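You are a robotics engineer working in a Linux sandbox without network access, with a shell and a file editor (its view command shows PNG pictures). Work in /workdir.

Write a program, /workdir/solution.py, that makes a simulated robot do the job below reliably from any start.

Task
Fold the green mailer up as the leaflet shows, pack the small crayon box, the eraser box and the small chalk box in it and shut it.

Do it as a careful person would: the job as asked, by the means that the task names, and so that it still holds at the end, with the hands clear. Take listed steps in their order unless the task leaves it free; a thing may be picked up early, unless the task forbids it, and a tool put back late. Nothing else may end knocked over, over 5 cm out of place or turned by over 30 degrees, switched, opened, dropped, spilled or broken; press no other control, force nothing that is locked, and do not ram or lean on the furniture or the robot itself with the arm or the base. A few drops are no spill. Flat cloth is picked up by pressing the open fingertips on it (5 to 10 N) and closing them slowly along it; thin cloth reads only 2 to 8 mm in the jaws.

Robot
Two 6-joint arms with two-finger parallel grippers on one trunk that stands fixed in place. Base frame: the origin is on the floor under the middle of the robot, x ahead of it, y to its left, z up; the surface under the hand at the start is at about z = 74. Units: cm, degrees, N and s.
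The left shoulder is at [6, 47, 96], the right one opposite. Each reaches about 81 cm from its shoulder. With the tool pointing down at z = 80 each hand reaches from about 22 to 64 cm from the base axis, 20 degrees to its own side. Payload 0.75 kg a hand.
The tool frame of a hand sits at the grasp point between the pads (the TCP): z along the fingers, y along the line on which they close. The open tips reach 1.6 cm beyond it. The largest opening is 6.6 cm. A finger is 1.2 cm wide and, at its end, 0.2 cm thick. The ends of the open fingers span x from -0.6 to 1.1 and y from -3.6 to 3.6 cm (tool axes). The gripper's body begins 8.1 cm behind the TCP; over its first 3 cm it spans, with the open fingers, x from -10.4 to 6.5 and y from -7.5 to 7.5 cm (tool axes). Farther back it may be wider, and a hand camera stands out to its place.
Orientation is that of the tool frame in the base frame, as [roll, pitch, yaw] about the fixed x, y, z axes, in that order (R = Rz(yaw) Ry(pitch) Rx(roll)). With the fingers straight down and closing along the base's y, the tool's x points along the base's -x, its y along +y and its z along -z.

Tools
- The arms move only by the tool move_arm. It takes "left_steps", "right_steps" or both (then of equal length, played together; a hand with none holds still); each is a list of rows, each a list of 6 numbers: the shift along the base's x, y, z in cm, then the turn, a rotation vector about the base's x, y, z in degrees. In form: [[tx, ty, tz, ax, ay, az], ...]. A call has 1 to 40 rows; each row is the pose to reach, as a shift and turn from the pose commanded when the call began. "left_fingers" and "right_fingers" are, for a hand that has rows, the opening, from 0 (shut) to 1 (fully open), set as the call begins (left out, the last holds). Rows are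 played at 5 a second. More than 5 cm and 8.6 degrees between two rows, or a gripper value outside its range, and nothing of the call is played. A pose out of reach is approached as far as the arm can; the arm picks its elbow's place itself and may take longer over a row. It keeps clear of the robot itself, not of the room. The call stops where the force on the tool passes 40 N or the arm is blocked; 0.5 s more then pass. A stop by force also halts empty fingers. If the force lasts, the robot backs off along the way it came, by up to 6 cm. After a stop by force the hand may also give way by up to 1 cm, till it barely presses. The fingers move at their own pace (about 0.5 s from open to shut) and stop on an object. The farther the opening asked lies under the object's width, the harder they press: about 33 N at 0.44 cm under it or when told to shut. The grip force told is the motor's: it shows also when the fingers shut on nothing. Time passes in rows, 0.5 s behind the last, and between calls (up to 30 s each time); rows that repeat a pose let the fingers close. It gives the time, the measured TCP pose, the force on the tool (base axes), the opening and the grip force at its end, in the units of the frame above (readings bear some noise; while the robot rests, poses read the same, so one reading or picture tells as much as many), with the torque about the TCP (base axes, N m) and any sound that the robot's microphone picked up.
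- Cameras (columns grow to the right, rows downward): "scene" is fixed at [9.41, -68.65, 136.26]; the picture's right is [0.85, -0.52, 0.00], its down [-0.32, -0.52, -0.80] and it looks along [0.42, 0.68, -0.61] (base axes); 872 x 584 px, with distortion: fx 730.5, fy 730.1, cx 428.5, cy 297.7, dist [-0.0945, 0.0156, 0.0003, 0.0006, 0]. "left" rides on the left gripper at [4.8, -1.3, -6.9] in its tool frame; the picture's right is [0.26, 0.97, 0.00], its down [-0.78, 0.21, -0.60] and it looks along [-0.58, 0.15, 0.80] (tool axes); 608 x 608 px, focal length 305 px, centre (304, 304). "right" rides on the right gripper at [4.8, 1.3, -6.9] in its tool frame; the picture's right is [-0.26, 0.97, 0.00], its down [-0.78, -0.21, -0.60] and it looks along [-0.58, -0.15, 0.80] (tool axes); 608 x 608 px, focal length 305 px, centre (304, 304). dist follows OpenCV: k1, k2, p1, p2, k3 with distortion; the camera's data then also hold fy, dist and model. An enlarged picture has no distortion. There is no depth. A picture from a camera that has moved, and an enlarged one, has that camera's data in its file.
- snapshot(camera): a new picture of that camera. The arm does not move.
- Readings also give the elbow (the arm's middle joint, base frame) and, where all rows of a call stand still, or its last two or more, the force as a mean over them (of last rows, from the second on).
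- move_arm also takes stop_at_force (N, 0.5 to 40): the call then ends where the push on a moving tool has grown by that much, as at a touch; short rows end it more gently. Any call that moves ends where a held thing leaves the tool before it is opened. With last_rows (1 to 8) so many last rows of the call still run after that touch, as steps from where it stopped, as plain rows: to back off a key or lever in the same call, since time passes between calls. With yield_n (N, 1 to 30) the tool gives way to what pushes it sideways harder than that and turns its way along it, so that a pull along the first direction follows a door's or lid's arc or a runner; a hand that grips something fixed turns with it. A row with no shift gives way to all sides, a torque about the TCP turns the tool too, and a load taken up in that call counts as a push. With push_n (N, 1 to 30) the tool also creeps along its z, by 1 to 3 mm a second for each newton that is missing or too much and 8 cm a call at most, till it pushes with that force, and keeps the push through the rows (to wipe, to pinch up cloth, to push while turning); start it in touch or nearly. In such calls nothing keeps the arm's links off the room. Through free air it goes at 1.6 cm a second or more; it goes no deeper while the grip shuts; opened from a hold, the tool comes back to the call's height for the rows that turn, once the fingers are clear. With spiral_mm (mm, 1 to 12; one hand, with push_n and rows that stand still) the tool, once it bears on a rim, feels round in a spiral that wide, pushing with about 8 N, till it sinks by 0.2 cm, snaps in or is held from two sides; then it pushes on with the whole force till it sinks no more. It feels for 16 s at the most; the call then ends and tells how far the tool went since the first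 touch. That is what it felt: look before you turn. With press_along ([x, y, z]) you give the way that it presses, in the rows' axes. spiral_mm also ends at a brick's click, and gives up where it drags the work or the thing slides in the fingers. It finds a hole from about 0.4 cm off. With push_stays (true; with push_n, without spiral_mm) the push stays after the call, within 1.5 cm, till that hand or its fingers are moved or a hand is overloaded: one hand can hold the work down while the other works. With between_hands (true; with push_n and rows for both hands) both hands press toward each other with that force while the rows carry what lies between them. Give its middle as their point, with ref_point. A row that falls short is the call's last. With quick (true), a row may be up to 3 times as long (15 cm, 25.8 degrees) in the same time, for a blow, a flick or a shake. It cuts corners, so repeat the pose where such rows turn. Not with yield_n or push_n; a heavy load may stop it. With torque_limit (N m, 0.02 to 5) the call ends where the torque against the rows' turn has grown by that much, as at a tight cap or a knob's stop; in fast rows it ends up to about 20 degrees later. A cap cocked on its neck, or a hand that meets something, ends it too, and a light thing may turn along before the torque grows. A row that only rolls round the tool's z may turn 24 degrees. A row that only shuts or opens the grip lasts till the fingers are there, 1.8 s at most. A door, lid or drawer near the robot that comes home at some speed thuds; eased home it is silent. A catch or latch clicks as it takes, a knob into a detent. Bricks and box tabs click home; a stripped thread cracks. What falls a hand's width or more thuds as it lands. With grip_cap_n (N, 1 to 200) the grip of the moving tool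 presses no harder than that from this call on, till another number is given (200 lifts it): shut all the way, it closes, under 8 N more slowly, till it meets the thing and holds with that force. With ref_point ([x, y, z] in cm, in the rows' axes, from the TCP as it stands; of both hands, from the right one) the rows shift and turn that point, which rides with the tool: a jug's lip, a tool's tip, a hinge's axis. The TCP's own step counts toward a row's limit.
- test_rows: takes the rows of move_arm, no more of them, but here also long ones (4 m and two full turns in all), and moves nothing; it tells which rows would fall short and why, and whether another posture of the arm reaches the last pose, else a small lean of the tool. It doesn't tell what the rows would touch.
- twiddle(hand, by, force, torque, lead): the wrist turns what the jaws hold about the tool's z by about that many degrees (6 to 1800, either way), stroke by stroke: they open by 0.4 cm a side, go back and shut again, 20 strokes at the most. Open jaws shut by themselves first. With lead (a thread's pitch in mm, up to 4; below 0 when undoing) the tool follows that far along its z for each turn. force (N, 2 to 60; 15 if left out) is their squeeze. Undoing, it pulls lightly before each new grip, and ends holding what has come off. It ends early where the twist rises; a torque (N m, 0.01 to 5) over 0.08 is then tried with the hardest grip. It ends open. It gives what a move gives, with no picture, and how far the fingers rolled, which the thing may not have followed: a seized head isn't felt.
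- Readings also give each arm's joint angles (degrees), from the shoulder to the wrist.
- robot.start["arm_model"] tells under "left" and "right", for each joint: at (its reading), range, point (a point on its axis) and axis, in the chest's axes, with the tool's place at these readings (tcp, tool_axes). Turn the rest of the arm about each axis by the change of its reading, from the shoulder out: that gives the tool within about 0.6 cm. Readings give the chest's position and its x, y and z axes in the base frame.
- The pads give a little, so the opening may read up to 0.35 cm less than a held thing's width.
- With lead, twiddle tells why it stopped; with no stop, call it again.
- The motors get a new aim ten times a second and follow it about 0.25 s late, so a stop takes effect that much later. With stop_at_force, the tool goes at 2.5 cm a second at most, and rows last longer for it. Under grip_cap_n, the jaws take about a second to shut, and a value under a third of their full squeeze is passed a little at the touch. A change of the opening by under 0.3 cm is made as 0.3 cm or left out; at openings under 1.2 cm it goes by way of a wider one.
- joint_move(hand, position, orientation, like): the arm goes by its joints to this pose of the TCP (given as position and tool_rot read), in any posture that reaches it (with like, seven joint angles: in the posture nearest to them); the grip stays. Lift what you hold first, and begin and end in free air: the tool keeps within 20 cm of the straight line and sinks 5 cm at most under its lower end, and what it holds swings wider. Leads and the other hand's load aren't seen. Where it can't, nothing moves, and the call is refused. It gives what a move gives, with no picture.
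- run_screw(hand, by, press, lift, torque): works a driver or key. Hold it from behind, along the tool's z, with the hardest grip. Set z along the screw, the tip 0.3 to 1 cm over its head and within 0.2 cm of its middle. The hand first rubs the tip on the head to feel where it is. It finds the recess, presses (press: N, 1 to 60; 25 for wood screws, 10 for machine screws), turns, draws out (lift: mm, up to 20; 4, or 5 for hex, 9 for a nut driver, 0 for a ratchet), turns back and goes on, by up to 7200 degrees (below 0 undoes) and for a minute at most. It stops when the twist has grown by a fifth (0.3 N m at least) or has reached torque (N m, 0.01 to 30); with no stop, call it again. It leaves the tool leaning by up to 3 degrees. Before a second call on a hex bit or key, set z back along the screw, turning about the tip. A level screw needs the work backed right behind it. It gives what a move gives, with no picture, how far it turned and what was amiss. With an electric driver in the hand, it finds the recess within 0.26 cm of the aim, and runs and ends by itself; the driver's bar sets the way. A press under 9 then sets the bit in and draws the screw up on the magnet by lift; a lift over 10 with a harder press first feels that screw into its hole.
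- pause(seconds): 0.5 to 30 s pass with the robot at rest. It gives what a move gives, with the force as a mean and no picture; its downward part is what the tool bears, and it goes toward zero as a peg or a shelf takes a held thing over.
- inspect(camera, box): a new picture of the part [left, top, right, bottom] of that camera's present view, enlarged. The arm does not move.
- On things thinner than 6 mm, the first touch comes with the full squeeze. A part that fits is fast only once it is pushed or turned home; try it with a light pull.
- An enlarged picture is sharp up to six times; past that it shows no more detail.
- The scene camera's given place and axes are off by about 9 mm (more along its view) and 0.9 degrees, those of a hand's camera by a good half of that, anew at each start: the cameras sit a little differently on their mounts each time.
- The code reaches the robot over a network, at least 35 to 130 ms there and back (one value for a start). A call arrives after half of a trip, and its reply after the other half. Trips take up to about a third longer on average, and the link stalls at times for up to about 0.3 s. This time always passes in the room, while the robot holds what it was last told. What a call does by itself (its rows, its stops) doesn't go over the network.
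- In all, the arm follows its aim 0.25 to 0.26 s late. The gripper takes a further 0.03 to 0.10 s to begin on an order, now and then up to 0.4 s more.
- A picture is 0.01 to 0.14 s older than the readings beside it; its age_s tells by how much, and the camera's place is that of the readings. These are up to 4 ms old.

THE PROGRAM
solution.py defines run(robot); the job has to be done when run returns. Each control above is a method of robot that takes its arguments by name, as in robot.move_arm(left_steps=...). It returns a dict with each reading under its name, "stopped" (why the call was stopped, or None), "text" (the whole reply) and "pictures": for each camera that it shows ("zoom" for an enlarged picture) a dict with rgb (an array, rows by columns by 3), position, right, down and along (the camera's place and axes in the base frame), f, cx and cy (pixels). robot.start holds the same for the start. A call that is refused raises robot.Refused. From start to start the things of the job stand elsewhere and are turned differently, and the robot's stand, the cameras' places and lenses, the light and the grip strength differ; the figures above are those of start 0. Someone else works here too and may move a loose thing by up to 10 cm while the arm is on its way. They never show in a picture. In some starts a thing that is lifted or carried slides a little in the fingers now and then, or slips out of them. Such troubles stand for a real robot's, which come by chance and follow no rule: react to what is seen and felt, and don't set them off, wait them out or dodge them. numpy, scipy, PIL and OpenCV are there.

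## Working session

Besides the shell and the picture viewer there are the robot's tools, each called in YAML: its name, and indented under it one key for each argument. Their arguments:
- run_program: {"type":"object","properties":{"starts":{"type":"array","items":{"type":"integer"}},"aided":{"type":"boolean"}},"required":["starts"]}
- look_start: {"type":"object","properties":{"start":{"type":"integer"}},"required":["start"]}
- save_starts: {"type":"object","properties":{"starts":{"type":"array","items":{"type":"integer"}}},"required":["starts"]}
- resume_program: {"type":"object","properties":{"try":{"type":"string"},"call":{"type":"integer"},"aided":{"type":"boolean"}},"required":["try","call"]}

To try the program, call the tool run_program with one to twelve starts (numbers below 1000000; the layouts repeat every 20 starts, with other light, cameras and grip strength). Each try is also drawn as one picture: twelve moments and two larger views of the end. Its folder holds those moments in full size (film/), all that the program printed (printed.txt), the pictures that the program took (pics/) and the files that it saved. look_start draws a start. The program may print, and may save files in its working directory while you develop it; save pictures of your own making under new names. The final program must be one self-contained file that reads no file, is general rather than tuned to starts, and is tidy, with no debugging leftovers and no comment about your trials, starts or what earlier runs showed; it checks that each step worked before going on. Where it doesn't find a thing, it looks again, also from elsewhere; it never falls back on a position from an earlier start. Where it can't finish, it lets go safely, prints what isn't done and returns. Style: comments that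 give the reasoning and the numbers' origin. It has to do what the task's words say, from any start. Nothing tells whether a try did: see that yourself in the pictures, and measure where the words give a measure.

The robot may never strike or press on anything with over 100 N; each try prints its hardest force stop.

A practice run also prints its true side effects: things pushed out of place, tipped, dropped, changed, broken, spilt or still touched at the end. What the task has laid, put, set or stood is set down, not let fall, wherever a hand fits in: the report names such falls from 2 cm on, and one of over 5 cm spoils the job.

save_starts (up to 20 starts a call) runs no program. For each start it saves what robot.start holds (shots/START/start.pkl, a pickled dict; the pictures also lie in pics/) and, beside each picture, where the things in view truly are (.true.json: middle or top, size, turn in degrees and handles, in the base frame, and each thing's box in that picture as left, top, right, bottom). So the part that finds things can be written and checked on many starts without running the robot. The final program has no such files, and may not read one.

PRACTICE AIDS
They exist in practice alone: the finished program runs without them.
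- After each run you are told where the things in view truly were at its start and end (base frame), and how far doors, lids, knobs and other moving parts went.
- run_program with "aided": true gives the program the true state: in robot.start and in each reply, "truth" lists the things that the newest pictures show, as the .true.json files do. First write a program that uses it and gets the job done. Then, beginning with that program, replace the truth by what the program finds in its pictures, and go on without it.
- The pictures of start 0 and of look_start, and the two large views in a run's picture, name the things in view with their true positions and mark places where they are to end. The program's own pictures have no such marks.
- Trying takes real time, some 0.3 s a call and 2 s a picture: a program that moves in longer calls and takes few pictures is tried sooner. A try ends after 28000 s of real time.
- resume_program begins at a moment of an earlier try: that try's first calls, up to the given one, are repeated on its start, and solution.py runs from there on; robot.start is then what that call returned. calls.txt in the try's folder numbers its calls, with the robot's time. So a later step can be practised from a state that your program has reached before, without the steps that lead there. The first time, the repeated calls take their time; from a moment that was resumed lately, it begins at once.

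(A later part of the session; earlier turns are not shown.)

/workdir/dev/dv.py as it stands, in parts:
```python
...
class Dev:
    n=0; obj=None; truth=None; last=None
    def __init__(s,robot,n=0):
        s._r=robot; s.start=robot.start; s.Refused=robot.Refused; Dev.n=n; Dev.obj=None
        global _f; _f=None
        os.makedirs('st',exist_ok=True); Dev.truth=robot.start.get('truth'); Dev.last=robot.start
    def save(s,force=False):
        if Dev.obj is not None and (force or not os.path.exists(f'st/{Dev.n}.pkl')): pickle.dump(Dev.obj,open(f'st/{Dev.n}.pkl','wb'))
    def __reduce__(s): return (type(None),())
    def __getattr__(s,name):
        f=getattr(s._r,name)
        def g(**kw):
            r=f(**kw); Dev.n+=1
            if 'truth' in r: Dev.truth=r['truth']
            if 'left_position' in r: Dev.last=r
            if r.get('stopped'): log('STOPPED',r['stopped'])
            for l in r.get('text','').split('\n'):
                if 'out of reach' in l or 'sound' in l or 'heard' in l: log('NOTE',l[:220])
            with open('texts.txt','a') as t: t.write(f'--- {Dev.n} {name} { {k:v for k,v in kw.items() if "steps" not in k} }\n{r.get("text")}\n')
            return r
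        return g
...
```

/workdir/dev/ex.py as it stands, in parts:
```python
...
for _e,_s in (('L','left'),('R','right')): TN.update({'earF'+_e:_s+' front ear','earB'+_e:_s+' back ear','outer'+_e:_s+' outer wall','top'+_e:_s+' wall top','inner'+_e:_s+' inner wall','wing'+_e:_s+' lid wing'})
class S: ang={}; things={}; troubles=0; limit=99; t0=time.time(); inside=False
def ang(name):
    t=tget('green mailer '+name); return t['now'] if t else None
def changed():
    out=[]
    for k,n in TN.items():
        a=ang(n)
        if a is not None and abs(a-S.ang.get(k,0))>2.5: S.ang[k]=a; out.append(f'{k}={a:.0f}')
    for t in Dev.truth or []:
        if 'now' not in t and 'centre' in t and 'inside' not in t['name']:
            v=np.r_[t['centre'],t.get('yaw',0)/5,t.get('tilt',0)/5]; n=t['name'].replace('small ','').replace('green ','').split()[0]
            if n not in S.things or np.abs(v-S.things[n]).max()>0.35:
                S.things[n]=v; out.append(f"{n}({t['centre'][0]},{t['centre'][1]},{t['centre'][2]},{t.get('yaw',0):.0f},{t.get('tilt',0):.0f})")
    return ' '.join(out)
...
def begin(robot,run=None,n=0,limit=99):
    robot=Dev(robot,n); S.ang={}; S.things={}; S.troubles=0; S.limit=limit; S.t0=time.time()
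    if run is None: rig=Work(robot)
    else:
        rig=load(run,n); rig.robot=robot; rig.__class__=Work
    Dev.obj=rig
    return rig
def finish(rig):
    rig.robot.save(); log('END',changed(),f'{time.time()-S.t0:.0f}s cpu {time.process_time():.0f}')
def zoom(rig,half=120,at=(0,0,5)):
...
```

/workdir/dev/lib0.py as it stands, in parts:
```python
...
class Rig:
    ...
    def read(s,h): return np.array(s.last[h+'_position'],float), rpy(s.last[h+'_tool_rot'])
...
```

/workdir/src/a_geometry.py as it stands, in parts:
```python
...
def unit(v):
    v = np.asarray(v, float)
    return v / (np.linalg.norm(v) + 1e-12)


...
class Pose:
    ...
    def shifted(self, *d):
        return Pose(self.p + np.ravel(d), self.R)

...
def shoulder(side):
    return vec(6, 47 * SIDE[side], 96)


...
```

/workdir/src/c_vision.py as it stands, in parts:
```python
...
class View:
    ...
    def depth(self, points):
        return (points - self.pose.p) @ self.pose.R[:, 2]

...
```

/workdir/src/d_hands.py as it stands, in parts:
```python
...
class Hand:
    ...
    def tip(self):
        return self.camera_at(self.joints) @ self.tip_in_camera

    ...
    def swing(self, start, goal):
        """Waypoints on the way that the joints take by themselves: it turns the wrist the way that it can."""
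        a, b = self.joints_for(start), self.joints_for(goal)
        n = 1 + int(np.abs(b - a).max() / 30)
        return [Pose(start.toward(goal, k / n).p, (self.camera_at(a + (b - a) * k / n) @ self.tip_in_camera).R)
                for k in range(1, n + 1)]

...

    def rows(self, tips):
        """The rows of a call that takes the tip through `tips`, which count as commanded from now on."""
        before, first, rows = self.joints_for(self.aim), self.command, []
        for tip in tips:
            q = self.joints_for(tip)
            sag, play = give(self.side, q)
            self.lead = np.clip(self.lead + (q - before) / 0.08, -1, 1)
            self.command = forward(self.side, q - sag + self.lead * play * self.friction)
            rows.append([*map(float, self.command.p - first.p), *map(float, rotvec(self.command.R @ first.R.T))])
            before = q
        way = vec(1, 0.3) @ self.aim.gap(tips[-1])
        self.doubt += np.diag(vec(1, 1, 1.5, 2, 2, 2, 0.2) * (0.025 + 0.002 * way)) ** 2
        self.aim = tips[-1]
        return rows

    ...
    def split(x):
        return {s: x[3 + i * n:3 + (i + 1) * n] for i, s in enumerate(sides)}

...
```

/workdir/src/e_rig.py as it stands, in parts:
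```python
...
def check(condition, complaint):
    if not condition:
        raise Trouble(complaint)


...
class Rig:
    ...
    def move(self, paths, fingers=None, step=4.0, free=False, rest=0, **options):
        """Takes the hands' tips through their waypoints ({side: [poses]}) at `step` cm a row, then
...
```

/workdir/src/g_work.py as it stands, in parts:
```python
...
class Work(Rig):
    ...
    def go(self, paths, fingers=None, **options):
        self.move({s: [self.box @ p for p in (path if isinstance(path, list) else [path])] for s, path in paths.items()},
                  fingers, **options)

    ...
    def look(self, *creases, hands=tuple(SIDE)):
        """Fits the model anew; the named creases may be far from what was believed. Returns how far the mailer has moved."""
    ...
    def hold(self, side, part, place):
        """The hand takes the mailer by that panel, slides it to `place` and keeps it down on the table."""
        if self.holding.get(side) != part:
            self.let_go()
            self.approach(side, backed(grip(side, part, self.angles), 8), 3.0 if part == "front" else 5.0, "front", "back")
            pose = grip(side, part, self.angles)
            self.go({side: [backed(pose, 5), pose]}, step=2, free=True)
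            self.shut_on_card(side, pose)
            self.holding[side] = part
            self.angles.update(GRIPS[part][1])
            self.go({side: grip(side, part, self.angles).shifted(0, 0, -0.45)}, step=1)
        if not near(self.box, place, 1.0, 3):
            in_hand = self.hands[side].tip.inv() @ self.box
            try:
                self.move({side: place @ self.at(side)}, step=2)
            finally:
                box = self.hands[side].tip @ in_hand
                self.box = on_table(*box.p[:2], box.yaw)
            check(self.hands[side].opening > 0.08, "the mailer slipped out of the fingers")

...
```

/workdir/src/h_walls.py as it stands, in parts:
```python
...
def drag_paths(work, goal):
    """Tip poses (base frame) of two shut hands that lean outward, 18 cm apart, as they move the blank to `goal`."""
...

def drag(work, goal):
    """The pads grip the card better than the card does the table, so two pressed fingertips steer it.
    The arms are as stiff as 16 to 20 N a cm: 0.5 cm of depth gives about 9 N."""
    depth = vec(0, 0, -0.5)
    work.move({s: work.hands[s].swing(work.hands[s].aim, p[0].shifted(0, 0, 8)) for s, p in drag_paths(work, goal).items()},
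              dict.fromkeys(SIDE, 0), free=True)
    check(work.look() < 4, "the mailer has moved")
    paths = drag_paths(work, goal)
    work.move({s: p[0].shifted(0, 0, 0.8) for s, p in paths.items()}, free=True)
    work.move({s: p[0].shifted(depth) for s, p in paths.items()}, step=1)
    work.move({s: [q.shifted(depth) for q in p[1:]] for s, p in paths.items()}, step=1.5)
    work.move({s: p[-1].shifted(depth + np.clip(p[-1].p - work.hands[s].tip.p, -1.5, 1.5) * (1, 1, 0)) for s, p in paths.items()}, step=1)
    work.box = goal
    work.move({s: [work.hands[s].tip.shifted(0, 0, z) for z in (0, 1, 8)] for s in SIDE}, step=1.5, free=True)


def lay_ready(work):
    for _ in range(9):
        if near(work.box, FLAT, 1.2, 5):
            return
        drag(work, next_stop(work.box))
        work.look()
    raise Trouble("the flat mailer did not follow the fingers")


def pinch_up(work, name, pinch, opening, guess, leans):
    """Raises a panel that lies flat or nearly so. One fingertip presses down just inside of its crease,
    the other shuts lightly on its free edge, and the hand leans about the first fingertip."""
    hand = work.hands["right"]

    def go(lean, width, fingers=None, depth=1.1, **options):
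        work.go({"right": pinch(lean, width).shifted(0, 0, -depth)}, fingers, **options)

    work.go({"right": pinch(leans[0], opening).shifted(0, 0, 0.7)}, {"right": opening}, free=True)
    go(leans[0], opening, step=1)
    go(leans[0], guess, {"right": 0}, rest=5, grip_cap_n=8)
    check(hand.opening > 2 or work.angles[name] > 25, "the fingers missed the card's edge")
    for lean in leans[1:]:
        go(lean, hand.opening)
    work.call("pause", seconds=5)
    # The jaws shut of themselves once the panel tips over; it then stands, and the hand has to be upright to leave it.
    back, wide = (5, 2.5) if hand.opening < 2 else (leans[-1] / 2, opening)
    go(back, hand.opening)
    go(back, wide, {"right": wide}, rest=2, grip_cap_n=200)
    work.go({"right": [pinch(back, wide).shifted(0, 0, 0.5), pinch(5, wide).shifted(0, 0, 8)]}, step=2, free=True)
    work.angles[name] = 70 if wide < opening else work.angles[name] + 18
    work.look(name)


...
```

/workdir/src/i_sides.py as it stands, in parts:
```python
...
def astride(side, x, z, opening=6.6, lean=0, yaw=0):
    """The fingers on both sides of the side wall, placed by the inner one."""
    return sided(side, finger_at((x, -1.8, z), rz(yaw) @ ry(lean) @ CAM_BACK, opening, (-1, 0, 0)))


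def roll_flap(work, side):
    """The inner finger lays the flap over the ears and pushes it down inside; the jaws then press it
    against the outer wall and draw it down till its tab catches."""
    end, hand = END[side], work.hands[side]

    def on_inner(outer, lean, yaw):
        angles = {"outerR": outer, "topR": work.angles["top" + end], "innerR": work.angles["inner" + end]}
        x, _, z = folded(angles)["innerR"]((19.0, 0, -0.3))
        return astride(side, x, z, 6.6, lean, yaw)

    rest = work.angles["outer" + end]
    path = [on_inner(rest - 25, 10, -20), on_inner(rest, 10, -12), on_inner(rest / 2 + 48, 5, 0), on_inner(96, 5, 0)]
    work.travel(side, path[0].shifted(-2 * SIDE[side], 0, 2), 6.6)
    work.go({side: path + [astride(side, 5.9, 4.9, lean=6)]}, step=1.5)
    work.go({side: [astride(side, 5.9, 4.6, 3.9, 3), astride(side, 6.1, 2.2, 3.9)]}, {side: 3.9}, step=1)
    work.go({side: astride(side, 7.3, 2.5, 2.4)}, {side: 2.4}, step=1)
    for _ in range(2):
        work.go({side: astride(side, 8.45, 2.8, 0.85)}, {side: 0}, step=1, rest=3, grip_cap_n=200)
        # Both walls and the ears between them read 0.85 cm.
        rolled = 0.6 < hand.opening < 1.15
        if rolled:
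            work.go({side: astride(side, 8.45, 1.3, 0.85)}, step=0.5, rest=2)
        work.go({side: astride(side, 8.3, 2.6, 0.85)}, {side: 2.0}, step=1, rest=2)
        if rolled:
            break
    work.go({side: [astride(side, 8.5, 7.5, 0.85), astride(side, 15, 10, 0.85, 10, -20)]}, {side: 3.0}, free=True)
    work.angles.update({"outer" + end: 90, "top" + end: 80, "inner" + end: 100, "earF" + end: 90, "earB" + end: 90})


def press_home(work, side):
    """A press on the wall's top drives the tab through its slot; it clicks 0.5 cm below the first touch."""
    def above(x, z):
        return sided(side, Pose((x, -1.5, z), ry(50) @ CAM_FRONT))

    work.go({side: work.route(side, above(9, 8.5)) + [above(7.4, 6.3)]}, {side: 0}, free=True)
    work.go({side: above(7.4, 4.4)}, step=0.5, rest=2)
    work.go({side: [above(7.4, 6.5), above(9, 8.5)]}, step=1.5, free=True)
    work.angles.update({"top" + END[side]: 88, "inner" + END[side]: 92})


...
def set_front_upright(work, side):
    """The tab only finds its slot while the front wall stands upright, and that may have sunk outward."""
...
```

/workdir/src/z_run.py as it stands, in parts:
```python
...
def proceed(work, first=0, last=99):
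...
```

run_program:
  starts: [10]
  aided: true

```text
start 10: the program ran to its end; ended at 107 s after 70 calls; force stops 2, the hardest at 49 N; side effects: kit mailer is still touched; picture: runs/060_start10/film.png
truly, at the start (base frame, cm): green mailer middle [29.9, -20.5, 74.1], turned -75.0 degrees; small crayon box middle [41.5, 9.4, 75.2], turned -133.0 degrees; green mailer inside top [30.2, -20.4, 74.3], turned -75.0 degrees; eraser box middle [35.6, 15.6, 75.2], turned -133.0 degrees; small chalk box middle [30.1, 21.4, 75.2], turned -133.0 degrees; supply tray middle [35.6, 15.6, 74.5], turned -136.0 degrees; green mailer back wall middle [37.7, -18.5, 74.1], turned to -0.0 degrees (shut 90.0, open 0.0); green mailer right back ear middle [40.3, -29.4, 74.1], turned to 0.0 degrees (shut 90.0, open 0.0); green mailer right outer wall middle [32.9, -32.4, 74.1], turned to -0.0 degrees (shut 90.0, open 0.0); green mailer lid middle [45.3, -16.5, 74.1], turned to -0.0 degrees (shut 90.0, open 0.0); green mailer right lid wing middle [47.9, -26.5, 74.1], turned to 0.0 degrees (shut 90.0, open 0.0); green mailer front wall middle [22.1, -22.5, 74.1], turned to 0.0 degrees (shut 90.0, open 0.0); green mailer right wall top middle [33.7, -35.5, 74.1], turned to -0.0 degrees (shut 90.0, open 0.0); green mailer left back ear middle [34.7, -7.6, 74.1], turned to 0.0 degrees (shut 90.0, open 0.0); green mailer right front ear middle [25.0, -33.4, 74.1], turned to -0.0 degrees (shut 90.0, open 0.0); green mailer left outer wall middle [26.8, -8.7, 74.1], turned to -0.0 degrees (shut 90.0, open 0.0)
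truly, at the end (base frame, cm): green mailer middle [32.7, -19.4, 74.2], turned -69.0 degrees; small crayon box middle [41.5, 9.4, 75.2], turned -133.0 degrees; green mailer inside top [33.0, -19.2, 74.3], turned -69.0 degrees; eraser box middle [35.6, 15.6, 75.2], turned -133.0 degrees; small chalk box middle [30.1, 21.4, 75.2], turned -133.0 degrees; green mailer right front ear middle [29.3, -32.7, 74.2], turned to 0.1 degrees (shut 90.0, open 0.0); green mailer front wall middle [25.2, -22.3, 74.2], turned to 0.1 degrees (shut 90.0, open 0.0); green mailer right outer wall middle [37.1, -30.8, 74.2], turned to 0.2 degrees (shut 90.0, open 0.0); green mailer right wall top middle [38.2, -33.8, 74.2], turned to -0.0 degrees (shut 90.0, open 0.0); green mailer right inner wall middle [39.4, -36.8, 74.2], turned to -0.0 degrees (shut 90.0, open 0.0); green mailer left inner wall middle [26.0, -2.0, 74.2], turned to -0.0 degrees (shut 90.0, open 0.0); green mailer left wall top middle [27.1, -4.9, 74.2], turned to -0.1 degrees (shut 90.0, open 0.0); green mailer right back ear middle [44.1, -27.0, 74.2], turned to 0.0 degrees (shut 90.0, open 0.0); green mailer left outer wall middle [28.2, -8.0, 74.2], turned to 0.3 degrees (shut 90.0, open 0.0); green mailer back wall middle [40.2, -16.5, 74.2], turned to -0.0 degrees (shut 90.0, open 0.0); green mailer left front ear middle [21.2, -11.7, 74.2], turned to 0.0 degrees (shut 90.0, open 0.0)
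truly, parts that move: green mailer back wall turns from 90 (shut) to 0 (open) degrees: -0 at the start, -0 to -0 on the way, -0 at the end; green mailer right back ear turns from 90 (shut) to 0 (open) degrees: 0 at the start, 0 to 0 on the way, 0 at the end; green mailer right outer wall turns from 90 (shut) to 0 (open) degrees: -0 at the start, -0 to 0.2 on the way, 0.2 at the end; green mailer lid turns from 90 (shut) to 0 (open) degrees: -0 at the start, -0 to -0 on the way, -0 at the end; green mailer right lid wing turns from 90 (shut) to 0 (open) degrees: 0 at the start, 0 to 0 on the way, 0 at the end; green mailer front wall turns from 90 (shut) to 0 (open) degrees: 0 at the start, 0 to 0.1 on the way, 0.1 at the end; green mailer right wall top turns from 90 (shut) to 0 (open) degrees: -0 at the start, -0 to -0 on the way, -0 at the end; green mailer left back ear turns from 90 (shut) to 0 (open) degrees: 0 at the start, 0 to 0 on the way, 0 at the end
fold the front wall up: stopped in row 3 (right hand): the force on the tool passed its limit at 49 N (the readings are from after the stop); the commanded pose is now the measured one
fold the front wall up: stopped in row 2 (right hand): the force on the tool passed its limit at 43 N (the readings are from after the stop); the commanded pose is now the measured one
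```

```bash
cd /workdir; dev/lg 220
```

```text
060_start10
[0] STEP 0 find the flat mailer
[1] survey:44 mailer(29.9,-20.5,74.1,-75,0) crayon(41.5,9.4,75.2,-133,0) eraser(35.6,15.6,75.2,-133,0) chalk(30.1,21.4,75.2,-133,0) supply(35.6,15.6,74.5,-136,0)
[7] survey:60 day(41.0,-62.4,75.5,-90,0) day(48.0,-60.3,75.5,-90,0)
[9] survey:60 day(41.0,-62.4,75.5,-90,0) day(48.0,-60.3,75.5,-90,0)
[18] right views 8 8 fingers 1.00 [0.4 -0.03 1.74] errors [0 -0.1 0.13 0.69 -0 1.46 0 -0 -0.16 0.26 -0.16 0 0.41 0.06 -1.11 -0.1 -0.04 0]
[35] left views 8 8 fingers 1.00 [0.37 0.02 1.85] errors [-0.45 -0.03 0.15 3.83 -3.79 2.67 -0.05 0.32 0.15 0.01 -0.23 0.07 0.32 -0.22 -1.08 -0.19 -0.08 -0.21]
[37] blank [30.18 -20.98 74.14] -76.25 again 0.99 ((0.0005373346700517942), (0.015084951740927008))
[37] STEP 1 fold the front wall up
[41] LOOK drag:48 3 498 0.96 moved [-0 -0] 0 off [0.26 -0.44] -1.1 {}
[43] drag:51 l e[0.3 -0 0.6] F[-3 -0 7] w0.0 | r e[-0 0.2 0.5] F[9 -12 28] w0.0 
[44] drag:52 l e[0.4 0 0.6] F[2 -1 0] w0.0 | r e[-0.7 -0.2 0.5] F[0 -11 21] w0.0 mailer(32.1,-19.4,74.1,-70,0)
[45] drag:53 l e[0.5 0 0.6] F[9 3 -1] w0.0 | r e[-1.3 -0.1 0.5] F[-5 -9 18] w0.0 
[49] LOOK lay_ready:63 3 575 0.96 moved [-0.4 0.4] -4 off [0.31 -0.45] -0.6 {}
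[54] LOOK raise_front:110 3 755 0.99 moved [0 0] -0 off [0.35 -0.46] -0.6 {'front': (0, 0)}
[56] STOPPED stopped in row 3 (right hand): the force on the tool passed its limit at 49 N (the readings are from after the stop); the commanded pose is now the measured one
[56] pinch_up:76 r e[0 0 0] F[-1 -1 5] w6.6 mailer(32.5,-19.4,74.1,-69,0)
[56] TROUBLE stopped in row 3 (right hand): the force on the tool passed its limit at 49 N (the readings are from after the stop); the commanded pose is now the measured one
[57] open_and_leave:107 r e[0.1 -0.2 0.1] F[-1 2 -2] w6.6 
[59] LOOK recover:151 1 333 0.98 moved [0.1 -0] 0 off [0.26 -0.53] -0.4 {'front': (-4, 0)}
[63] LOOK recover:153 3 947 0.99 moved [-0.1 0.1] -0 off [0.35 -0.43] -0.5 {}
[67] LOOK raise_front:110 3 747 0.99 moved [0 -0] -0 off [0.31 -0.45] -0.5 {'front': (0, 0)}
[69] pinch_up:76 r e[-0.1 0.3 0.9] F[2 -10 36] w6.44 
[70] STOPPED stopped in row 2 (right hand): the force on the tool passed its limit at 43 N (the readings are from after the stop); the commanded pose is now the measured one
[70] pinch_up:77 r e[0 0 0] F[0 -0 6] w6.15 
[70] TROUBLE stopped in row 2 (right hand): the force on the tool passed its limit at 43 N (the readings are from after the stop); the commanded pose is now the measured one
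[70] END 105s cpu 10
```

```bash
cd /workdir; python3 - <<'E'
def sub(p,a,b,n=1):
    s=open(p).read(); assert a in s,(p,a); open(p,'w').write(s.replace(a,b) if n==0 else s.replace(a,b,n))
sub('src/d_hands.py','''    def rows(self, tips):''','''    def depth(self, force):
        """How far below a thing the aim has to lie to press on it with that force. The soft shoulder
        gives 36 N a cm with the hand 32 cm out, and a quarter of that twice as far out."""
        return force * np.sum((self.aim.p - shoulder(self.side))[:2] ** 2) / 36000

    def rows(self, tips):''')
s=open('src/h_walls.py').read()
a=s.index('def drag(work'); b=s.index('def lay_ready')
s=s[:a]+'''def drag(work, goal):
    """The pads grip the card better than the card does the table, so two fingertips that press with 9 N steer it."""
    hands = work.hands
    work.move({s: hands[s].swing(hands[s].aim, p[0].shifted(0, 0, 8)) for s, p in drag_paths(work, goal).items()},
              dict.fromkeys(SIDE, 0), free=True)
    check(work.look() < 4, "the mailer has moved")
    paths = drag_paths(work, goal)
    work.move({s: p[0].shifted(0, 0, 0.8) for s, p in paths.items()}, free=True)
    paths = {s: [p.shifted(0, 0, -hands[s].depth(9)) for p in path] for s, path in paths.items()}
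    work.move({s: p[0] for s, p in paths.items()}, step=1)
    work.move({s: p[1:] for s, p in paths.items()}, step=1.5)
    # The soft arms stay behind. That is made up for, but for the part with which they only pull at each other.
    lag = {s: np.clip(hands[s].aim.p - hands[s].tip.p, -1.5, 1.5) * (1, 1, 0) for s in SIDE}
    line = unit(hands["left"].tip.p - hands["right"].tip.p)
    strain = line * (line @ (lag["left"] - lag["right"])) / 2
    work.move({s: hands[s].aim.shifted(lag[s] - SIDE[s] * strain) for s in SIDE}, step=1)
    work.box = goal
    work.move({s: [hands[s].tip.shifted(0, 0, z) for z in (0, 1, 8)] for s in SIDE}, step=1.5, free=True)


'''+s[b:]
open('src/h_walls.py','w').write(s)
sub('src/h_walls.py','''    def go(lean, width, fingers=None, depth=1.1, **options):''','''    def go(lean, width, fingers=None, **options):''')
sub('src/h_walls.py','''    go(leans[0], opening, step=1)
''','''    depth = hand.depth(14) + 0.15
    go(leans[0], opening, step=1)
    depth += np.clip(hand.depth(16) + work.lag("right", 2)[2], -0.4, 0.4)
''')
sub('src/g_work.py','''self.angles).shifted(0, 0, -0.45)}''','''self.angles).shifted(0, 0, -0.1 - self.hands[side].depth(5))}''')
sub('src/i_sides.py','''astride(side, 8.45, 1.3, 0.85)''','''astride(side, 8.45, 2.4 - hand.depth(17), 0.85)''')
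sub('src/i_sides.py','''above(7.4, 4.4)}''','''above(7.4, 5.2 - work.hands[side].depth(12))}''')
sub('dev/ex.py',"""and 'inside' not in t['name']:""","""and t['name'].split()[-1] in ('mailer','box','tray'):""")
E
cat > solution.py <<'E'
import sys; sys.path.insert(0,'/workdir/dev')
from ex import *
def run(robot):
    work=begin(robot,'060',37,limit=1)
    try: proceed(work,work.step)
    except SystemExit: pass
    finish(work)
E
```

```text
(no output)
```

resume_program:
  try: "060_start10"
  call: 37
  aided: true

```text
start 10: the program ran to its end; ended at 569 s after 246 calls; force stops 1, the hardest at 49 N; side effects: kit mailer lid is still touched; kit mailer left dust is still touched; kit mailer right side is still touched; picture: runs/061_start10/film.png
truly, at the start (base frame, cm): green mailer middle [29.9, -20.5, 74.1], turned -75.0 degrees; small crayon box middle [41.5, 9.4, 75.2], turned -133.0 degrees; green mailer inside top [30.2, -20.4, 74.3], turned -75.0 degrees; eraser box middle [35.6, 15.6, 75.2], turned -133.0 degrees; small chalk box middle [30.1, 21.4, 75.2], turned -133.0 degrees; supply tray middle [35.6, 15.6, 74.5], turned -136.0 degrees; green mailer back wall middle [37.7, -18.5, 74.1], turned to -0.0 degrees (shut 90.0, open 0.0); green mailer right back ear middle [40.3, -29.4, 74.1], turned to 0.0 degrees (shut 90.0, open 0.0); green mailer right outer wall middle [32.9, -32.4, 74.1], turned to -0.0 degrees (shut 90.0, open 0.0); green mailer lid middle [45.3, -16.5, 74.1], turned to -0.0 degrees (shut 90.0, open 0.0); green mailer right lid wing middle [47.9, -26.5, 74.1], turned to 0.0 degrees (shut 90.0, open 0.0); green mailer front wall middle [22.1, -22.5, 74.1], turned to 0.0 degrees (shut 90.0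, open 0.0); green mailer right wall top middle [33.7, -35.5, 74.1], turned to -0.0 degrees (shut 90.0, open 0.0); green mailer left back ear middle [34.7, -7.6, 74.1], turned to 0.0 degrees (shut 90.0, open 0.0); green mailer right front ear middle [25.0, -33.4, 74.1], turned to -0.0 degrees (shut 90.0, open 0.0); green mailer left outer wall middle [26.8, -8.7, 74.1], turned to -0.0 degrees (shut 90.0, open 0.0)
truly, at the end (base frame, cm): green mailer middle [34.7, -17.8, 74.1], turned -94.0 degrees; small crayon box middle [43.8, 11.2, 75.2], turned -126.0 degrees; green mailer inside top [35.1, -17.9, 74.3], turned -94.0 degrees; eraser box middle [37.2, 16.7, 75.2], turned -126.0 degrees; small chalk box middle [31.0, 21.8, 75.2], turned -126.0 degrees; green mailer left lid wing middle [40.8, -7.9, 85.0], turned to 2.4 degrees (shut 90.0, open 0.0); green mailer right wall top middle [34.2, -26.8, 80.2], turned to 47.3 degrees (shut 90.0, open 0.0); green mailer right front ear middle [30.8, -26.4, 77.2], turned to 94.9 degrees (shut 90.0, open 0.0); green mailer right outer wall middle [34.1, -27.1, 77.1], turned to 91.1 degrees (shut 90.0, open 0.0); green mailer right inner wall middle [34.3, -23.7, 80.0], turned to 49.5 degrees (shut 90.0, open 0.0); green mailer left back ear middle [38.4, -8.6, 77.0], turned to 77.0 degrees (shut 90.0, open 0.0); green mailer right back ear middle [37.4, -26.3, 77.0], turned to 107.8 degrees (shut 90.0, open 0.0); green mailer lid middle [40.3, -18.2, 84.9], turned to 3.4 degrees (shut 90.0, open 0.0); green mailer right lid wing middle [39.6, -28.5, 85.0], turned to 0.3 degrees (shut 90.0, open 0.0); green mailer back wall middle [40.0, -18.2, 77.1], turned to 86.2 degrees (shut 90.0, open 0.0); green mailer left front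 ear middle [31.8, -8.0, 77.2], turned to 74.2 degrees (shut 90.0, open 0.0)
truly, parts that move: green mailer back wall turns from 90 (shut) to 0 (open) degrees: -0 at the start, -0.1 to 138.9 on the way, 86.2 at the end; green mailer right back ear turns from 90 (shut) to 0 (open) degrees: 0 at the start, -21.1 to 136.6 on the way, 107.8 at the end; green mailer right outer wall turns from 90 (shut) to 0 (open) degrees: -0 at the start, -0 to 91.2 on the way, 91.1 at the end; green mailer lid turns from 90 (shut) to 0 (open) degrees: -0 at the start, -0 to 3.4 on the way, 3.4 at the end; green mailer right lid wing turns from 90 (shut) to 0 (open) degrees: 0 at the start, 0 to 0.3 on the way, 0.3 at the end; green mailer front wall turns from 90 (shut) to 0 (open) degrees: 0 at the start, 0 to 143.5 on the way, 81.8 at the end; green mailer right wall top turns from 90 (shut) to 0 (open) degrees: -0 at the start, -0 to 82.1 on the way, 47.3 at the end; green mailer left back ear turns from 90 (shut) to 0 (open) degrees: 0 at the start, -1.1 to 133.2 on the way, 77 at the end
fold the back wall up: the fingers missed the card
roll the right side wall: stopped in row 4 (right hand): the force on the tool passed its limit at 49 N (the readings are from after the stop); the commanded pose is now the measured one
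```

```bash
cd /workdir; dev/lg 200
```

```text
061_start10
[37] STEP 1 fold the front wall up
[38] drag:45 mailer(29.9,-20.5,74.1,-75,0) crayon(41.5,9.4,75.2,-133,0) eraser(35.6,15.6,75.2,-133,0) chalk(30.1,21.4,75.2,-133,0)
[41] LOOK drag:47 3 505 0.96 moved [-0 -0] 0 off [0.27 -0.45] -1.2 {}
[43] drag:51 l e[0.4 -0 1.2] F[-11 -2 11] w0.0 | r e[0.1 0.2 0.3] F[4 -5 15] w0.0 
[44] drag:52 l e[0.4 0 1.2] F[2 0 2] w0.0 | r e[-0.3 -0.1 0.3] F[-1 -7 12] w0.0 mailer(32.0,-20.1,74.1,-70,0)
[45] drag:57 l e[0.5 0.1 1.2] F[4 1 4] w0.0 | r e[-0.3 -0.2 0.3] F[1 -10 13] w0.0 
[49] LOOK lay_ready:67 3 570 0.95 moved [-0 -0.1] -4 off [0.3 -0.52] -1.1 {}
[54] LOOK raise_front:116 3 766 0.99 moved [0 0] -0 off [0.3 -0.52] -1.2 {'front': (-1, 0)}
[56] pinch_up:81 r e[-0.1 0.1 0.3] F[-0 -4 13] w6.53 
[57] pinch_up:83 r e[-0.1 0.2 0.3] F[1 -9 16] w5.93 
[58] pinch_up:86 r e[-0.1 0.1 0.3] F[1 -6 12] w5.87 front=21
[59] pinch_up:86 r e[-0 0.2 0] F[1 -3 3] w4.28 front=13
[61] pinch_up:90 r e[-0.1 0.1 0.4] F[0 2 5] w0.0 mailer(32.4,-19.9,74.2,-69,0)
[62] pinch_up:91 r e[-0.1 0.6 0.3] F[-0 5 2] w2.48 front=9 mailer(31.2,-20.5,74.2,-71,0)
[66] LOOK pinch_up:94 3 641 0.95 moved [0.1 -1.1] -2 off [0.3 -0.42] -0.7 {'front': (9, 10)}
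[68] NOTE right hand out of reach, approached as far as the arm can: row 1 (row 1: the arm would meet the robot's body; short by 0.9 cm and 0.0 degrees)
[68] pinch_up:81 r e[0 0.1 1.2] F[-0 2 2] w6.56 
[69] pinch_up:83 r e[0.2 0.3 1.3] F[0 -1 -2] w2.69 
[70] pinch_up:86 r e[0.1 0.2 1.2] F[1 -4 1] w0.0 
[71] pinch_up:86 r e[0 0.2 1.1] F[1 -4 2] w0.0 
[73] pinch_up:90 r e[-0 0.1 1.2] F[-2 3 -2] w0.0 
[74] pinch_up:91 r e[-0 0.1 1.2] F[-1 4 -2] w2.5 
[78] LOOK pinch_up:94 3 644 0.95 moved [0 0.1] 0 off [0.3 -0.5] -0.6 {'front': (9, 10)}
[80] NOTE right hand out of reach, approached as far as the arm can: row 2 (row 2: the arm would meet the robot's body; short by 0.8 cm and 0.0 degrees)
[80] pinch_up:81 r e[0 0.1 1.1] F[0 2 2] w6.6 
[81] pinch_up:83 r e[0.1 0.3 1.2] F[0 -1 -2] w3.89 
[82] pinch_up:86 r e[0.1 0.1 1.1] F[1 -2 1] w0.03 
[83] pinch_up:86 r e[0.2 0.2 1] F[1 -5 2] w0.02 
[85] pinch_up:90 r e[0.1 0 1.1] F[-1 3 -2] w0.02 
[86] pinch_up:91 r e[0 -0 1.1] F[-1 3 -2] w2.52 
[90] LOOK pinch_up:94 3 648 0.95 moved [0 0.2] 0 off [0.31 -0.43] -1.2 {'front': (10, 10)}
[92] pinch_up:81 r e[0 0.1 0.3] F[-0 -2 12] w6.53 
[93] pinch_up:83 r e[0 -0.1 0.3] F[2 -10 17] w5.97 
[94] pinch_up:86 r e[-0 -0 0.3] F[2 -6 13] w5.47 front=25
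[95] pinch_up:86 r e[0 -0.2 0.4] F[2 -8 12] w5.46 front=40 mailer(31.6,-20.3,74.1,-70,0)
[96] pinch_up:86 r e[-0 -0.1 0.5] F[1 -8 12] w5.42 front=55
[98] pinch_up:90 r e[-0 -0.1 0.4] F[0 -0 7] w5.42 front=30
[99] pinch_up:91 r e[-0.1 0.4 0.3] F[-0 4 3] w6.6 
[103] LOOK pinch_up:94 3 664 0.98 moved [-0.1 0.6] 0 off [0.34 -0.45] -1.1 {'front': (29, 29)}
[105] pinch_up:81 r e[0 0.2 0.3] F[1 -2 13] w6.54 
[106] pinch_up:83 r e[-0 0.4 0.3] F[1 -6 12] w4.2 front=46 mailer(32.1,-20.0,74.1,-70,0)
[107] pinch_up:86 r e[-0 0.4 0.2] F[1 -3 8] w3.32 front=69
[108] pinch_up:86 r e[-0.1 0.4 0.2] F[-0 -3 5] w2.11 front=97
[109] pinch_up:86 r e[-0 0.1 -0] F[1 -5 2] w0.31 front=130 mailer(31.5,-20.2,74.3,-70,1)
[111] pinch_up:90 r e[-0.1 -0.1 0.4] F[1 -1 9] w0.26 front=93 mailer(31.9,-20.0,74.2,-71,0)
[112] pinch_up:91 r e[-0.1 0.5 0.3] F[-0 5 2] w2.57 front=76
[116] LOOK pinch_up:94 3 591 0.94 moved [-0.1 0.1] -0 off [0.29 -0.52] -1.2 {'front': (79, 76)}
[118] shut_on_card:112 r e[0 0.1 0] F[1 -4 1] w0.19 front=90
[119] raise_front:128 r e[-0 0.2 0.2] F[1 -5 6] w0.2 front=144 earFL=-15 earFR=-15 mailer(32.3,-19.9,74.2,-71,0)
[120] raise_front:129 r e[0.1 0.1 -0] F[-1 4 -0] w0.19 front=92 earFL=-1 earFR=-1
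[121] open_and_leave:107 r e[0.1 0 0] F[-1 0 -2] w2.98 front=84
[125] LOOK raise_front:132 3 639 0.96 moved [0 0.2] -0 off [0.38 -0.48] -0.3 {'front': (86, 84)}
[126] watch:102 supply(35.6,15.6,74.5,-136,0)
[126] STEP 2 fold the back wall up
[130] LOOK raise_back:156 3 581 0.89 moved [0 -0.1] -0 off [0.33 -0.5] -0.3 {'earBR': (0, 0)}
[132] pinch_up:81 r e[0.1 0 0.7] F[3 -10 17] w5.78 
[133] pinch_up:83 r e[-0 0.4 0.8] F[2 -9 15] w5.12 
[134] pinch_up:86 r e[0 0.4 0.8] F[3 -7 14] w5.05 earBR=18
[135] pinch_up:86 r e[-0.2 0.4 0.6] F[2 -2 6] w3.37 earBR=7
[136] pinch_up:86 r e[-0.1 0.2 0.2] F[3 -3 4] w0.42 mailer(32.7,-20.0,74.2,-71,0)
[137] pinch_up:86 r e[0.4 0.5 0.7] F[4 -4 11] w0.0 mailer(32.7,-19.5,74.2,-71,0)
[139] pinch_up:90 r e[0.3 0.5 0.8] F[1 2 6] w0.0 
[140] pinch_up:91 r e[-0.7 0.6 0.8] F[-3 4 4] w2.53 earBR=3 mailer(32.6,-19.1,74.2,-71,0)
[144] LOOK pinch_up:94 3 539 0.81 moved [-0.4 0.6] -1 off [0.41 -0.49] -0.9 {'earBR': (35, 6)}
[146] raise_back:164 earBR=-0
[147] shut_on_card:112 r e[-0.1 -0.1 -0.1] F[1 6 -3] w0.0 earBR=6
[147] TROUBLE the fingers missed the card
[148] open_and_leave:107 r e[-0.1 -0.2 -0.1] F[1 4 -1] w0.0 
[150] LOOK recover:151 1 276 0.84 moved [-0.1 -0] -0 off [0.47 -0.5] -1.2 {'back': (0, 0), 'lid': (0, 0), 'earBR': (29, 6)}
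[154] LOOK recover:153 3 689 0.91 moved [-0.1 0] 0 off [0.46 -0.44] -1.0 {}
[158] LOOK raise_back:156 3 582 0.88 moved [-0 -0] -0 off [0.42 -0.44] -1.1 {'earBR': (6, 6)}
[160] pinch_up:81 r e[0.1 0.1 0.7] F[3 -5 15] w5.76 
[161] pinch_up:83 r e[0 0.2 0.8] F[3 -7 17] w5.03 
[162] pinch_up:86 r e[0.1 0.4 0.8] F[3 -7 15] w4.85 earBR=24
[163] pinch_up:86 r e[0.4 0.5 0.8] F[4 -4 12] w4.51 earBR=31
[164] pinch_up:86 r e[0.5 0.5 0.9] F[4 -7 16] w4.44 earBR=39
[165] pinch_up:86 r e[0.5 0.5 1] F[5 -5 14] w4.4 earBR=55
[167] pinch_up:90 r e[0.6 0.6 0.9] F[1 2 7] w4.39 earBR=31
[168] pinch_up:91 r e[-0 0.7 0.9] F[-1 5 5] w5.75 mailer(32.8,-18.6,74.2,-71,0)
[172] LOOK pinch_up:94 3 605 0.88 moved [-0.5 0.3] -0 off [0.37 -0.47] -1.1 {'earBR': (29, 28)}
[175] shut_on_card:112 r e[-0.2 0 0.3] F[-0 3 -0] w0.19 earBR=54 mailer(32.4,-18.2,74.2,-71,0)
[177] raise_back:167 r e[0 0.4 0.1] F[-0 0 -1] w0.19 back=104 earBR=-7 mailer(32.4,-18.7,74.2,-68,0)
[178] raise_back:168 r e[0.1 0.1 0] F[-1 -5 4] w0.19 back=68 earBR=4 mailer(32.2,-18.7,74.5,-69,2)
[179] open_and_leave:107 r e[0 -0 -0.1] F[-0 -2 -1] w2.98 back=55 mailer(32.2,-18.8,74.1,-69,0)
[184] LOOK raise_back:174 3 530 0.92 moved [-0.1 -0.4] 3 off [0.38 -0.42] -0.6 {'earBR': (3, 4)}
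[186] shut_on_card:112 r e[0 0 -0] F[1 6 0] w0.19 
[188] raise_back:179 r e[0 0.1 0.2] F[-0 2 0] w0.19 back=139 earBR=-21
[189] raise_back:180 r e[0 0 -0] F[-1 -4 2] w0.19 back=87 earBR=2 mailer(32.0,-19.0,74.4,-67,1)
[190] open_and_leave:107 r e[0 0 -0] F[-0 -3 0] w2.98 back=79
[195] LOOK raise_back:184 3 558 0.92 moved [0.1 -0.2] 2 off [0.4 -0.45] -0.5 {}
[195] STEP 3 fold the left ears in
[199] LOOK hold:128 3 403 0.91 moved [-0 -0] -0 off [0.35 -0.45] -0.5 {'front': (86, 84)}
[201] shut_on_card:112 r e[-0 0.2 -0] F[1 1 1] w0.19 
[202] hold:134 r e[-0.1 0.2 0.2] F[1 2 4] w0.19 
[203] hold:138 r e[-0.1 0.2 0.2] F[-1 4 1] w0.19 back=76 mailer(32.9,-19.6,74.2,-94,0)
[206] LOOK fold_ears:32 2 358 0.91 moved [-0.1 0.3] -0 off [0.48 -0.45] -1.0 {'back': (76, 76)}
[208] fold_ears:36 l e[0.1 -0.1 0] F[-6 -4 3] w0.0 back=73 earBL=132
[209] fold_ears:37 l e[0.1 -0.1 -0] F[-5 -4 2] w0.0 
[210] fold_ears:38 earBL=77
[212] fold_ears:36 l e[-0.2 0.3 0] F[-9 -3 1] w0.0 earFL=126 mailer(32.8,-19.9,74.1,-96,0)
[213] fold_ears:37 l e[-0.3 0.4 -0.3] F[3 4 -1] w0.0 
[214] fold_ears:38 earFL=74
[217] LOOK fold_ears:41 2 407 0.93 moved [0.2 -0.2] -1 off [0.37 -0.44] -0.7 {'earFL': (75, 74)}
[217] STEP 4 fold the right ears in
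[218] let_go:119 r e[-0.1 0 -0] F[-1 3 -2] w0.19 front=88
[219] open_and_leave:107 r e[-0.2 -0.2 -0.1] F[-1 1 1] w3.49 front=85
[225] LOOK hold:128 3 503 0.96 moved [-0.1 0] -0 off [0.32 -0.57] -0.7 {'front': (87, 85)}
[227] shut_on_card:112 l e[0.1 0 0.1] F[-8 -4 2] w0.19 
[228] hold:134 l e[0.2 0.2 0.8] F[6 4 2] w0.19 mailer(33.1,-19.8,74.2,-94,0)
[229] hold:138 l e[0.2 0.7 0.8] F[-7 -3 4] w0.19 mailer(33.4,-19.9,74.1,-87,0)
[232] LOOK fold_ears:32 2 359 0.98 moved [0.1 0.3] 0 off [0.4 -0.49] -0.4 {'back': (72, 72), 'earFR': (1, -1)}
[234] fold_ears:36 r e[0.1 0 -0] F[1 1 -3] w0.0 earBR=136
[235] fold_ears:37 r e[0 0 -0] F[1 2 -2] w0.0 
[236] fold_ears:38 earBR=79
[238] fold_ears:36 r e[0.1 0.1 -0] F[0 3 -2] w0.0 earFR=136 mailer(33.4,-20.0,74.1,-85,0)
[239] fold_ears:37 r e[0 0.1 -0] F[1 2 -2] w0.0 
[240] fold_ears:38 earFR=79
[243] LOOK fold_ears:41 2 364 0.98 moved [0.2 -0.2] 1 off [0.33 -0.56] -0.7 {'earFR': (76, 79)}
[243] STEP 5 roll the right side wall
[244] let_go:119 l e[0.1 0.1 0.1] F[10 3 -2] w0.19 front=88
[245] open_and_leave:107 l e[0.2 -0.1 0.3] F[-1 -1 -2] w3.49 front=85
[251] LOOK hold:128 3 610 0.83 moved [0.1 0.2] -0 off [0.38 -0.56] -0.8 {}
[253] shut_on_card:112 l e[0.1 0.1 -0] F[5 5 -0] w0.19 
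[254] hold:134 l e[0.1 0.3 0.9] F[5 3 -0] w0.19 back=88 lid=3 mailer(33.5,-20.4,74.3,-86,1)
[255] hold:138 l e[0.4 0.2 0.9] F[-3 -2 6] w0.19 mailer(32.8,-20.2,74.3,-89,1)
[258] LOOK raise_flap:53 2 435 0.88 moved [0 -0] -1 off [0.25 -0.48] -0.5 {}
[259] raise_flap:56 l e[0.2 0.1 0.4] F[4 3 -1] w0.19 | r e[0.1 0.1 -0] F[-0 0 1] w4.98 outerL=9 mailer(32.6,-19.8,75.6,-89,9)
[260] raise_flap:57 r e[-0 0.1 -0.1] F[1 3 -3] w4.98 
[261] raise_flap:60 l e[0.2 0.3 0.9] F[-5 -2 5] w0.19 | r e[-0 0 -0.1] F[2 3 -3] w5.0 outerR=16 topR=8 innerR=7 mailer(32.8,-20.0,74.3,-89,1)
[262] raise_flap:61 r e[-0.1 0.1 0] F[2 -1 3] w4.96 earFR=90 earBR=90 outerR=90 topR=82 innerR=14
[263] raise_flap:62 outerL=1 outerR=50 topR=45 innerR=4
[266] LOOK fold_side:121 2 430 0.85 moved [-0.1 0.2] 1 off [0.36 -0.44] -0.8 {'topR': (47, 45), 'innerR': (5, 4)}
[268] roll_flap:84 r e[-0.1 0.1 0.2] F[-1 1 6] w6.6 front=81 outerR=84 topR=80 innerR=29
[269] roll_flap:85 r e[-0.1 0.1 0.2] F[2 -2 3] w3.93 earFR=94 outerR=90 innerR=58
[270] roll_flap:86 r e[-0 0.1 -0.1] F[-3 3 -3] w2.28 earFR=91 innerR=77
[271] roll_flap:88 r e[0.2 -0 -0.2] F[-2 3 -2] w0.82 topR=68 innerR=112
[272] roll_flap:92 r e[0.2 0.1 0.5] F[4 -5 25] w0.82 
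[273] roll_flap:93 r e[-0 0 -0] F[1 0 -2] w1.82 innerR=97
[274] roll_flap:96 earFR=80 outerR=51 topR=46 innerR=62
[277] LOOK fold_side:125 2 344 0.84 moved [-0 0.1] 0 off [0.48 -0.34] -0.3 {'topR': (71, 46), 'innerR': (99, 62)}
[280] LOOK fold_side:121 2 398 0.87 moved [0.1 0] 0 off [0.5 -0.4] -0.3 {'topR': (93, 46), 'innerR': (102, 62)}
[281] roll_flap:83 earBR=86 outerR=46 topR=65 innerR=52
[282] roll_flap:84 r e[1.1 0.2 0.1] F[12 -4 -1] w6.46 wingL=6 earFR=92 earBR=98 outerR=91 topR=47 innerR=49 mailer(34.6,-17.5,74.2,-97,0) crayon(43.8,11.2,75.2,-126,0) eraser(37.2,16.7,75.2,-126,0) ch
[283] STOPPED stopped in row 4 (right hand): the force on the tool passed its limit at 49 N (the readings are from after the stop); the commanded pose is now the measured one
[283] roll_flap:85 r e[0 0 0] F[2 1 4] w3.81 wingL=2 earFR=96 earBR=111 mailer(34.7,-17.8,74.1,-94,0)
[283] TROUBLE stopped in row 4 (right hand): the force on the tool passed its limit at 49 N (the readings are from after the stop); the commanded pose is now the measured one
[283] END 516s cpu 17
```

```bash
cd /workdir; python3 - <<'E'
def sub(p,a,b,n=1):
    s=open(p).read(); assert a in s,(p,a); open(p,'w').write(s.replace(a,b) if n==0 else s.replace(a,b,n))
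sub('dev/dv.py',"""            r=f(**kw); Dev.n+=1""","""            t0=time.time(); r=f(**kw); Dev.n+=1; Dev.spent[name]=Dev.spent.get(name,np.zeros(2))+(1,time.time()-t0)""")
sub('dev/dv.py',"n=0; obj=None;","spent={}; n=0; obj=None;")
sub('dev/ex.py',"cpu {time.process_time():.0f}')","cpu {time.process_time():.0f}',Dev.spent)")
sub('dev/ex.py',"abs(a-S.ang.get(k,0))>2.5","abs(a-S.ang.get(k,0))>S.tol")
sub('dev/ex.py',"class S: ang={};","class S: tol=2.5; ang={};")
E
cat > solution.py <<'E'
import sys; sys.path.insert(0,'/workdir/dev')
from ex import *
def run(robot):
    work=begin(robot,'061',269); S.tol=0.9
    side='right'; hand=work.hands[side]
    work.go({side: astride(side, 7.3, 1.7, 2.4)}, {side: 2.4}, step=1)
    work.go({side: astride(side, 8.45, 1.3, 0.85)}, {side: 0}, step=1, rest=3, grip_cap_n=200)
    work.go({side: astride(side, 8.45, 0.7, 0.85)}, step=0.5, rest=2)
    work.go({side: astride(side, 8.45, 1.3, 0.85)}, {side: 2.0}, step=1, rest=2)
    work.go({side: astride(side, 8.45, 2.0, 0.85)}, {side: 2.0}, step=1, rest=2)
    work.go({side: astride(side, 8.45, 2.0, 0.85)}, {side: 0}, step=1, rest=5, grip_cap_n=12)
    work.go({side: astride(side, 8.45, 0.7, 0.85)}, step=0.5, rest=2)
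    work.go({side: astride(side, 8.45, 1.3, 0.85)}, {side: 3.0}, step=1, rest=2, grip_cap_n=200)
    work.go({side: [astride(side, 8.5, 7.5, 0.85), astride(side, 15, 10, 0.85, 10, -20)]}, {side: 3.0}, free=True)
    work.heard=''
    press_home(work,side)
    if 'click' not in work.heard:
        set_front_upright(work,side)
        press_home(work,side)
    finish(work)
E
```

```text
(no output)
```

resume_program:
  try: "061_start10"
  call: 269
  aided: true

```text
start 10: the program ran to its end; ended at 572 s after 13 calls; force stops 0; side effects: kit mailer lid is still touched; picture: runs/062_start10/film.png
truly, at the start (base frame, cm): green mailer middle [29.9, -20.5, 74.1], turned -75.0 degrees; small crayon box middle [41.5, 9.4, 75.2], turned -133.0 degrees; green mailer inside top [30.2, -20.4, 74.3], turned -75.0 degrees; eraser box middle [35.6, 15.6, 75.2], turned -133.0 degrees; small chalk box middle [30.1, 21.4, 75.2], turned -133.0 degrees; supply tray middle [35.6, 15.6, 74.5], turned -136.0 degrees; green mailer back wall middle [37.7, -18.5, 74.1], turned to -0.0 degrees (shut 90.0, open 0.0); green mailer right back ear middle [40.3, -29.4, 74.1], turned to 0.0 degrees (shut 90.0, open 0.0); green mailer right outer wall middle [32.9, -32.4, 74.1], turned to -0.0 degrees (shut 90.0, open 0.0); green mailer lid middle [45.3, -16.5, 74.1], turned to -0.0 degrees (shut 90.0, open 0.0); green mailer right lid wing middle [47.9, -26.5, 74.1], turned to 0.0 degrees (shut 90.0, open 0.0); green mailer front wall middle [22.1, -22.5, 74.1], turned to 0.0 degrees (shut 90.0, open 0.0); green mailer right wall top middle [33.7, -35.5, 74.1], turned to -0.0 degrees (shut 90.0, open 0.0); green mailer left back ear middle [34.7,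 -7.6, 74.1], turned to 0.0 degrees (shut 90.0, open 0.0); green mailer right front ear middle [25.0, -33.4, 74.1], turned to -0.0 degrees (shut 90.0, open 0.0); green mailer left outer wall middle [26.8, -8.7, 74.1], turned to -0.0 degrees (shut 90.0, open 0.0)
truly, at the end (base frame, cm): green mailer middle [32.9, -19.9, 74.2], turned -89.0 degrees; small crayon box middle [41.5, 9.4, 75.2], turned -133.0 degrees; green mailer inside top [33.3, -19.9, 74.3], turned -89.0 degrees; eraser box middle [35.6, 15.6, 75.2], turned -133.0 degrees; small chalk box middle [30.1, 21.4, 75.2], turned -133.0 degrees; green mailer left lid wing middle [37.7, -9.5, 85.0], turned to 0.3 degrees (shut 90.0, open 0.0); green mailer right wall top middle [33.1, -29.0, 80.0], turned to 87.1 degrees (shut 90.0, open 0.0); green mailer right lid wing middle [38.1, -30.2, 85.0], turned to 0.3 degrees (shut 90.0, open 0.0); green mailer right outer wall middle [33.1, -29.3, 77.1], turned to 89.5 degrees (shut 90.0, open 0.0); green mailer right inner wall middle [33.0, -28.6, 77.2], turned to 92.2 degrees (shut 90.0, open 0.0); green mailer right front ear middle [30.1, -29.0, 77.0], turned to 89.4 degrees (shut 90.0, open 0.0); green mailer left back ear middle [35.7, -10.4, 76.9], turned to 77.0 degrees (shut 90.0, open 0.0); green mailer lid middle [37.9, -19.8, 84.9], turned to 2.2 degrees (shut 90.0, open 0.0); green mailer left front ear middle [29.6, -10.4, 77.0], turned to 74.3 degrees (shut 90.0, open 0.0); green mailer back wall middle [38.0, -19.8, 77.1], turned to 89.9 degrees (shut 90.0, open 0.0); green mailer left outer wall middle [32.6, -7.7, 74.2], turned to 0.7 degrees (shut 90.0, open 0.0)
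truly, parts that move: green mailer back wall turns from 90 (shut) to 0 (open) degrees: -0 at the start, -0.1 to 138.9 on the way, 89.9 at the end; green mailer right back ear turns from 90 (shut) to 0 (open) degrees: 0 at the start, -21.1 to 136.6 on the way, 89.4 at the end; green mailer right outer wall turns from 90 (shut) to 0 (open) degrees: -0 at the start, -0 to 90.5 on the way, 89.5 at the end; green mailer lid turns from 90 (shut) to 0 (open) degrees: -0 at the start, -0 to 3.3 on the way, 2.2 at the end; green mailer right lid wing turns from 90 (shut) to 0 (open) degrees: 0 at the start, 0 to 0.3 on the way, 0.3 at the end; green mailer front wall turns from 90 (shut) to 0 (open) degrees: 0 at the start, 0 to 143.5 on the way, 82.9 at the end; green mailer right wall top turns from 90 (shut) to 0 (open) degrees: -0 at the start, -0 to 87.1 on the way, 87.1 at the end; green mailer left back ear turns from 90 (shut) to 0 (open) degrees: 0 at the start, -1.1 to 133.2 on the way, 77 at the end
```

```bash
cd /workdir; dev/lg 200
```

```text
062_start10
[270] STOPPED stopped in row 2 (right hand): the held thing left the tool; the commanded pose is now the measured one
[271] run:6 r e[-0.1 0 0] F[-0 1 2] w2.35 front=82 lid=2 earFL=74 earBL=77 earFR=89 earBR=89 outerR=89 topR=82 innerR=80 mailer(32.8,-20.0,74.1,-89,0) crayon(41.5,9.4,75.2,-133,0) eraser(35.6,15.6,75.
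[272] run:7 r e[0.1 -0 0.3] F[2 -2 17] w0.83 outerR=90 topR=69 innerR=111
[273] run:8 r e[0.1 0 0.7] F[5 -7 29] w0.83 topR=77 innerR=104
[274] run:9 r e[0.3 -0.2 -0.2] F[-0 1 -3] w2.04 back=90
[275] run:10 r e[0.2 -0.2 -0.1] F[1 -1 -3] w2.04 
[276] run:11 r e[0.2 -0.1 -0.1] F[0 0 -1] w0.85 
[277] run:12 r e[0.1 0.2 0.3] F[2 -2 17] w0.88 topR=80 innerR=101
[278] run:13 r e[0.2 -0.1 -0.1] F[-1 1 -3] w2.98 
[281] NOTE heard: click
[281] press_home:106 r e[-0.1 0.2 0.7] F[7 -6 21] w0.0 front=83 earFR=91 topR=86 innerR=93
[282] press_home:107 earFR=89
[282] END 36s cpu 1 {'move_arm': array([13 , 35.52])}
```

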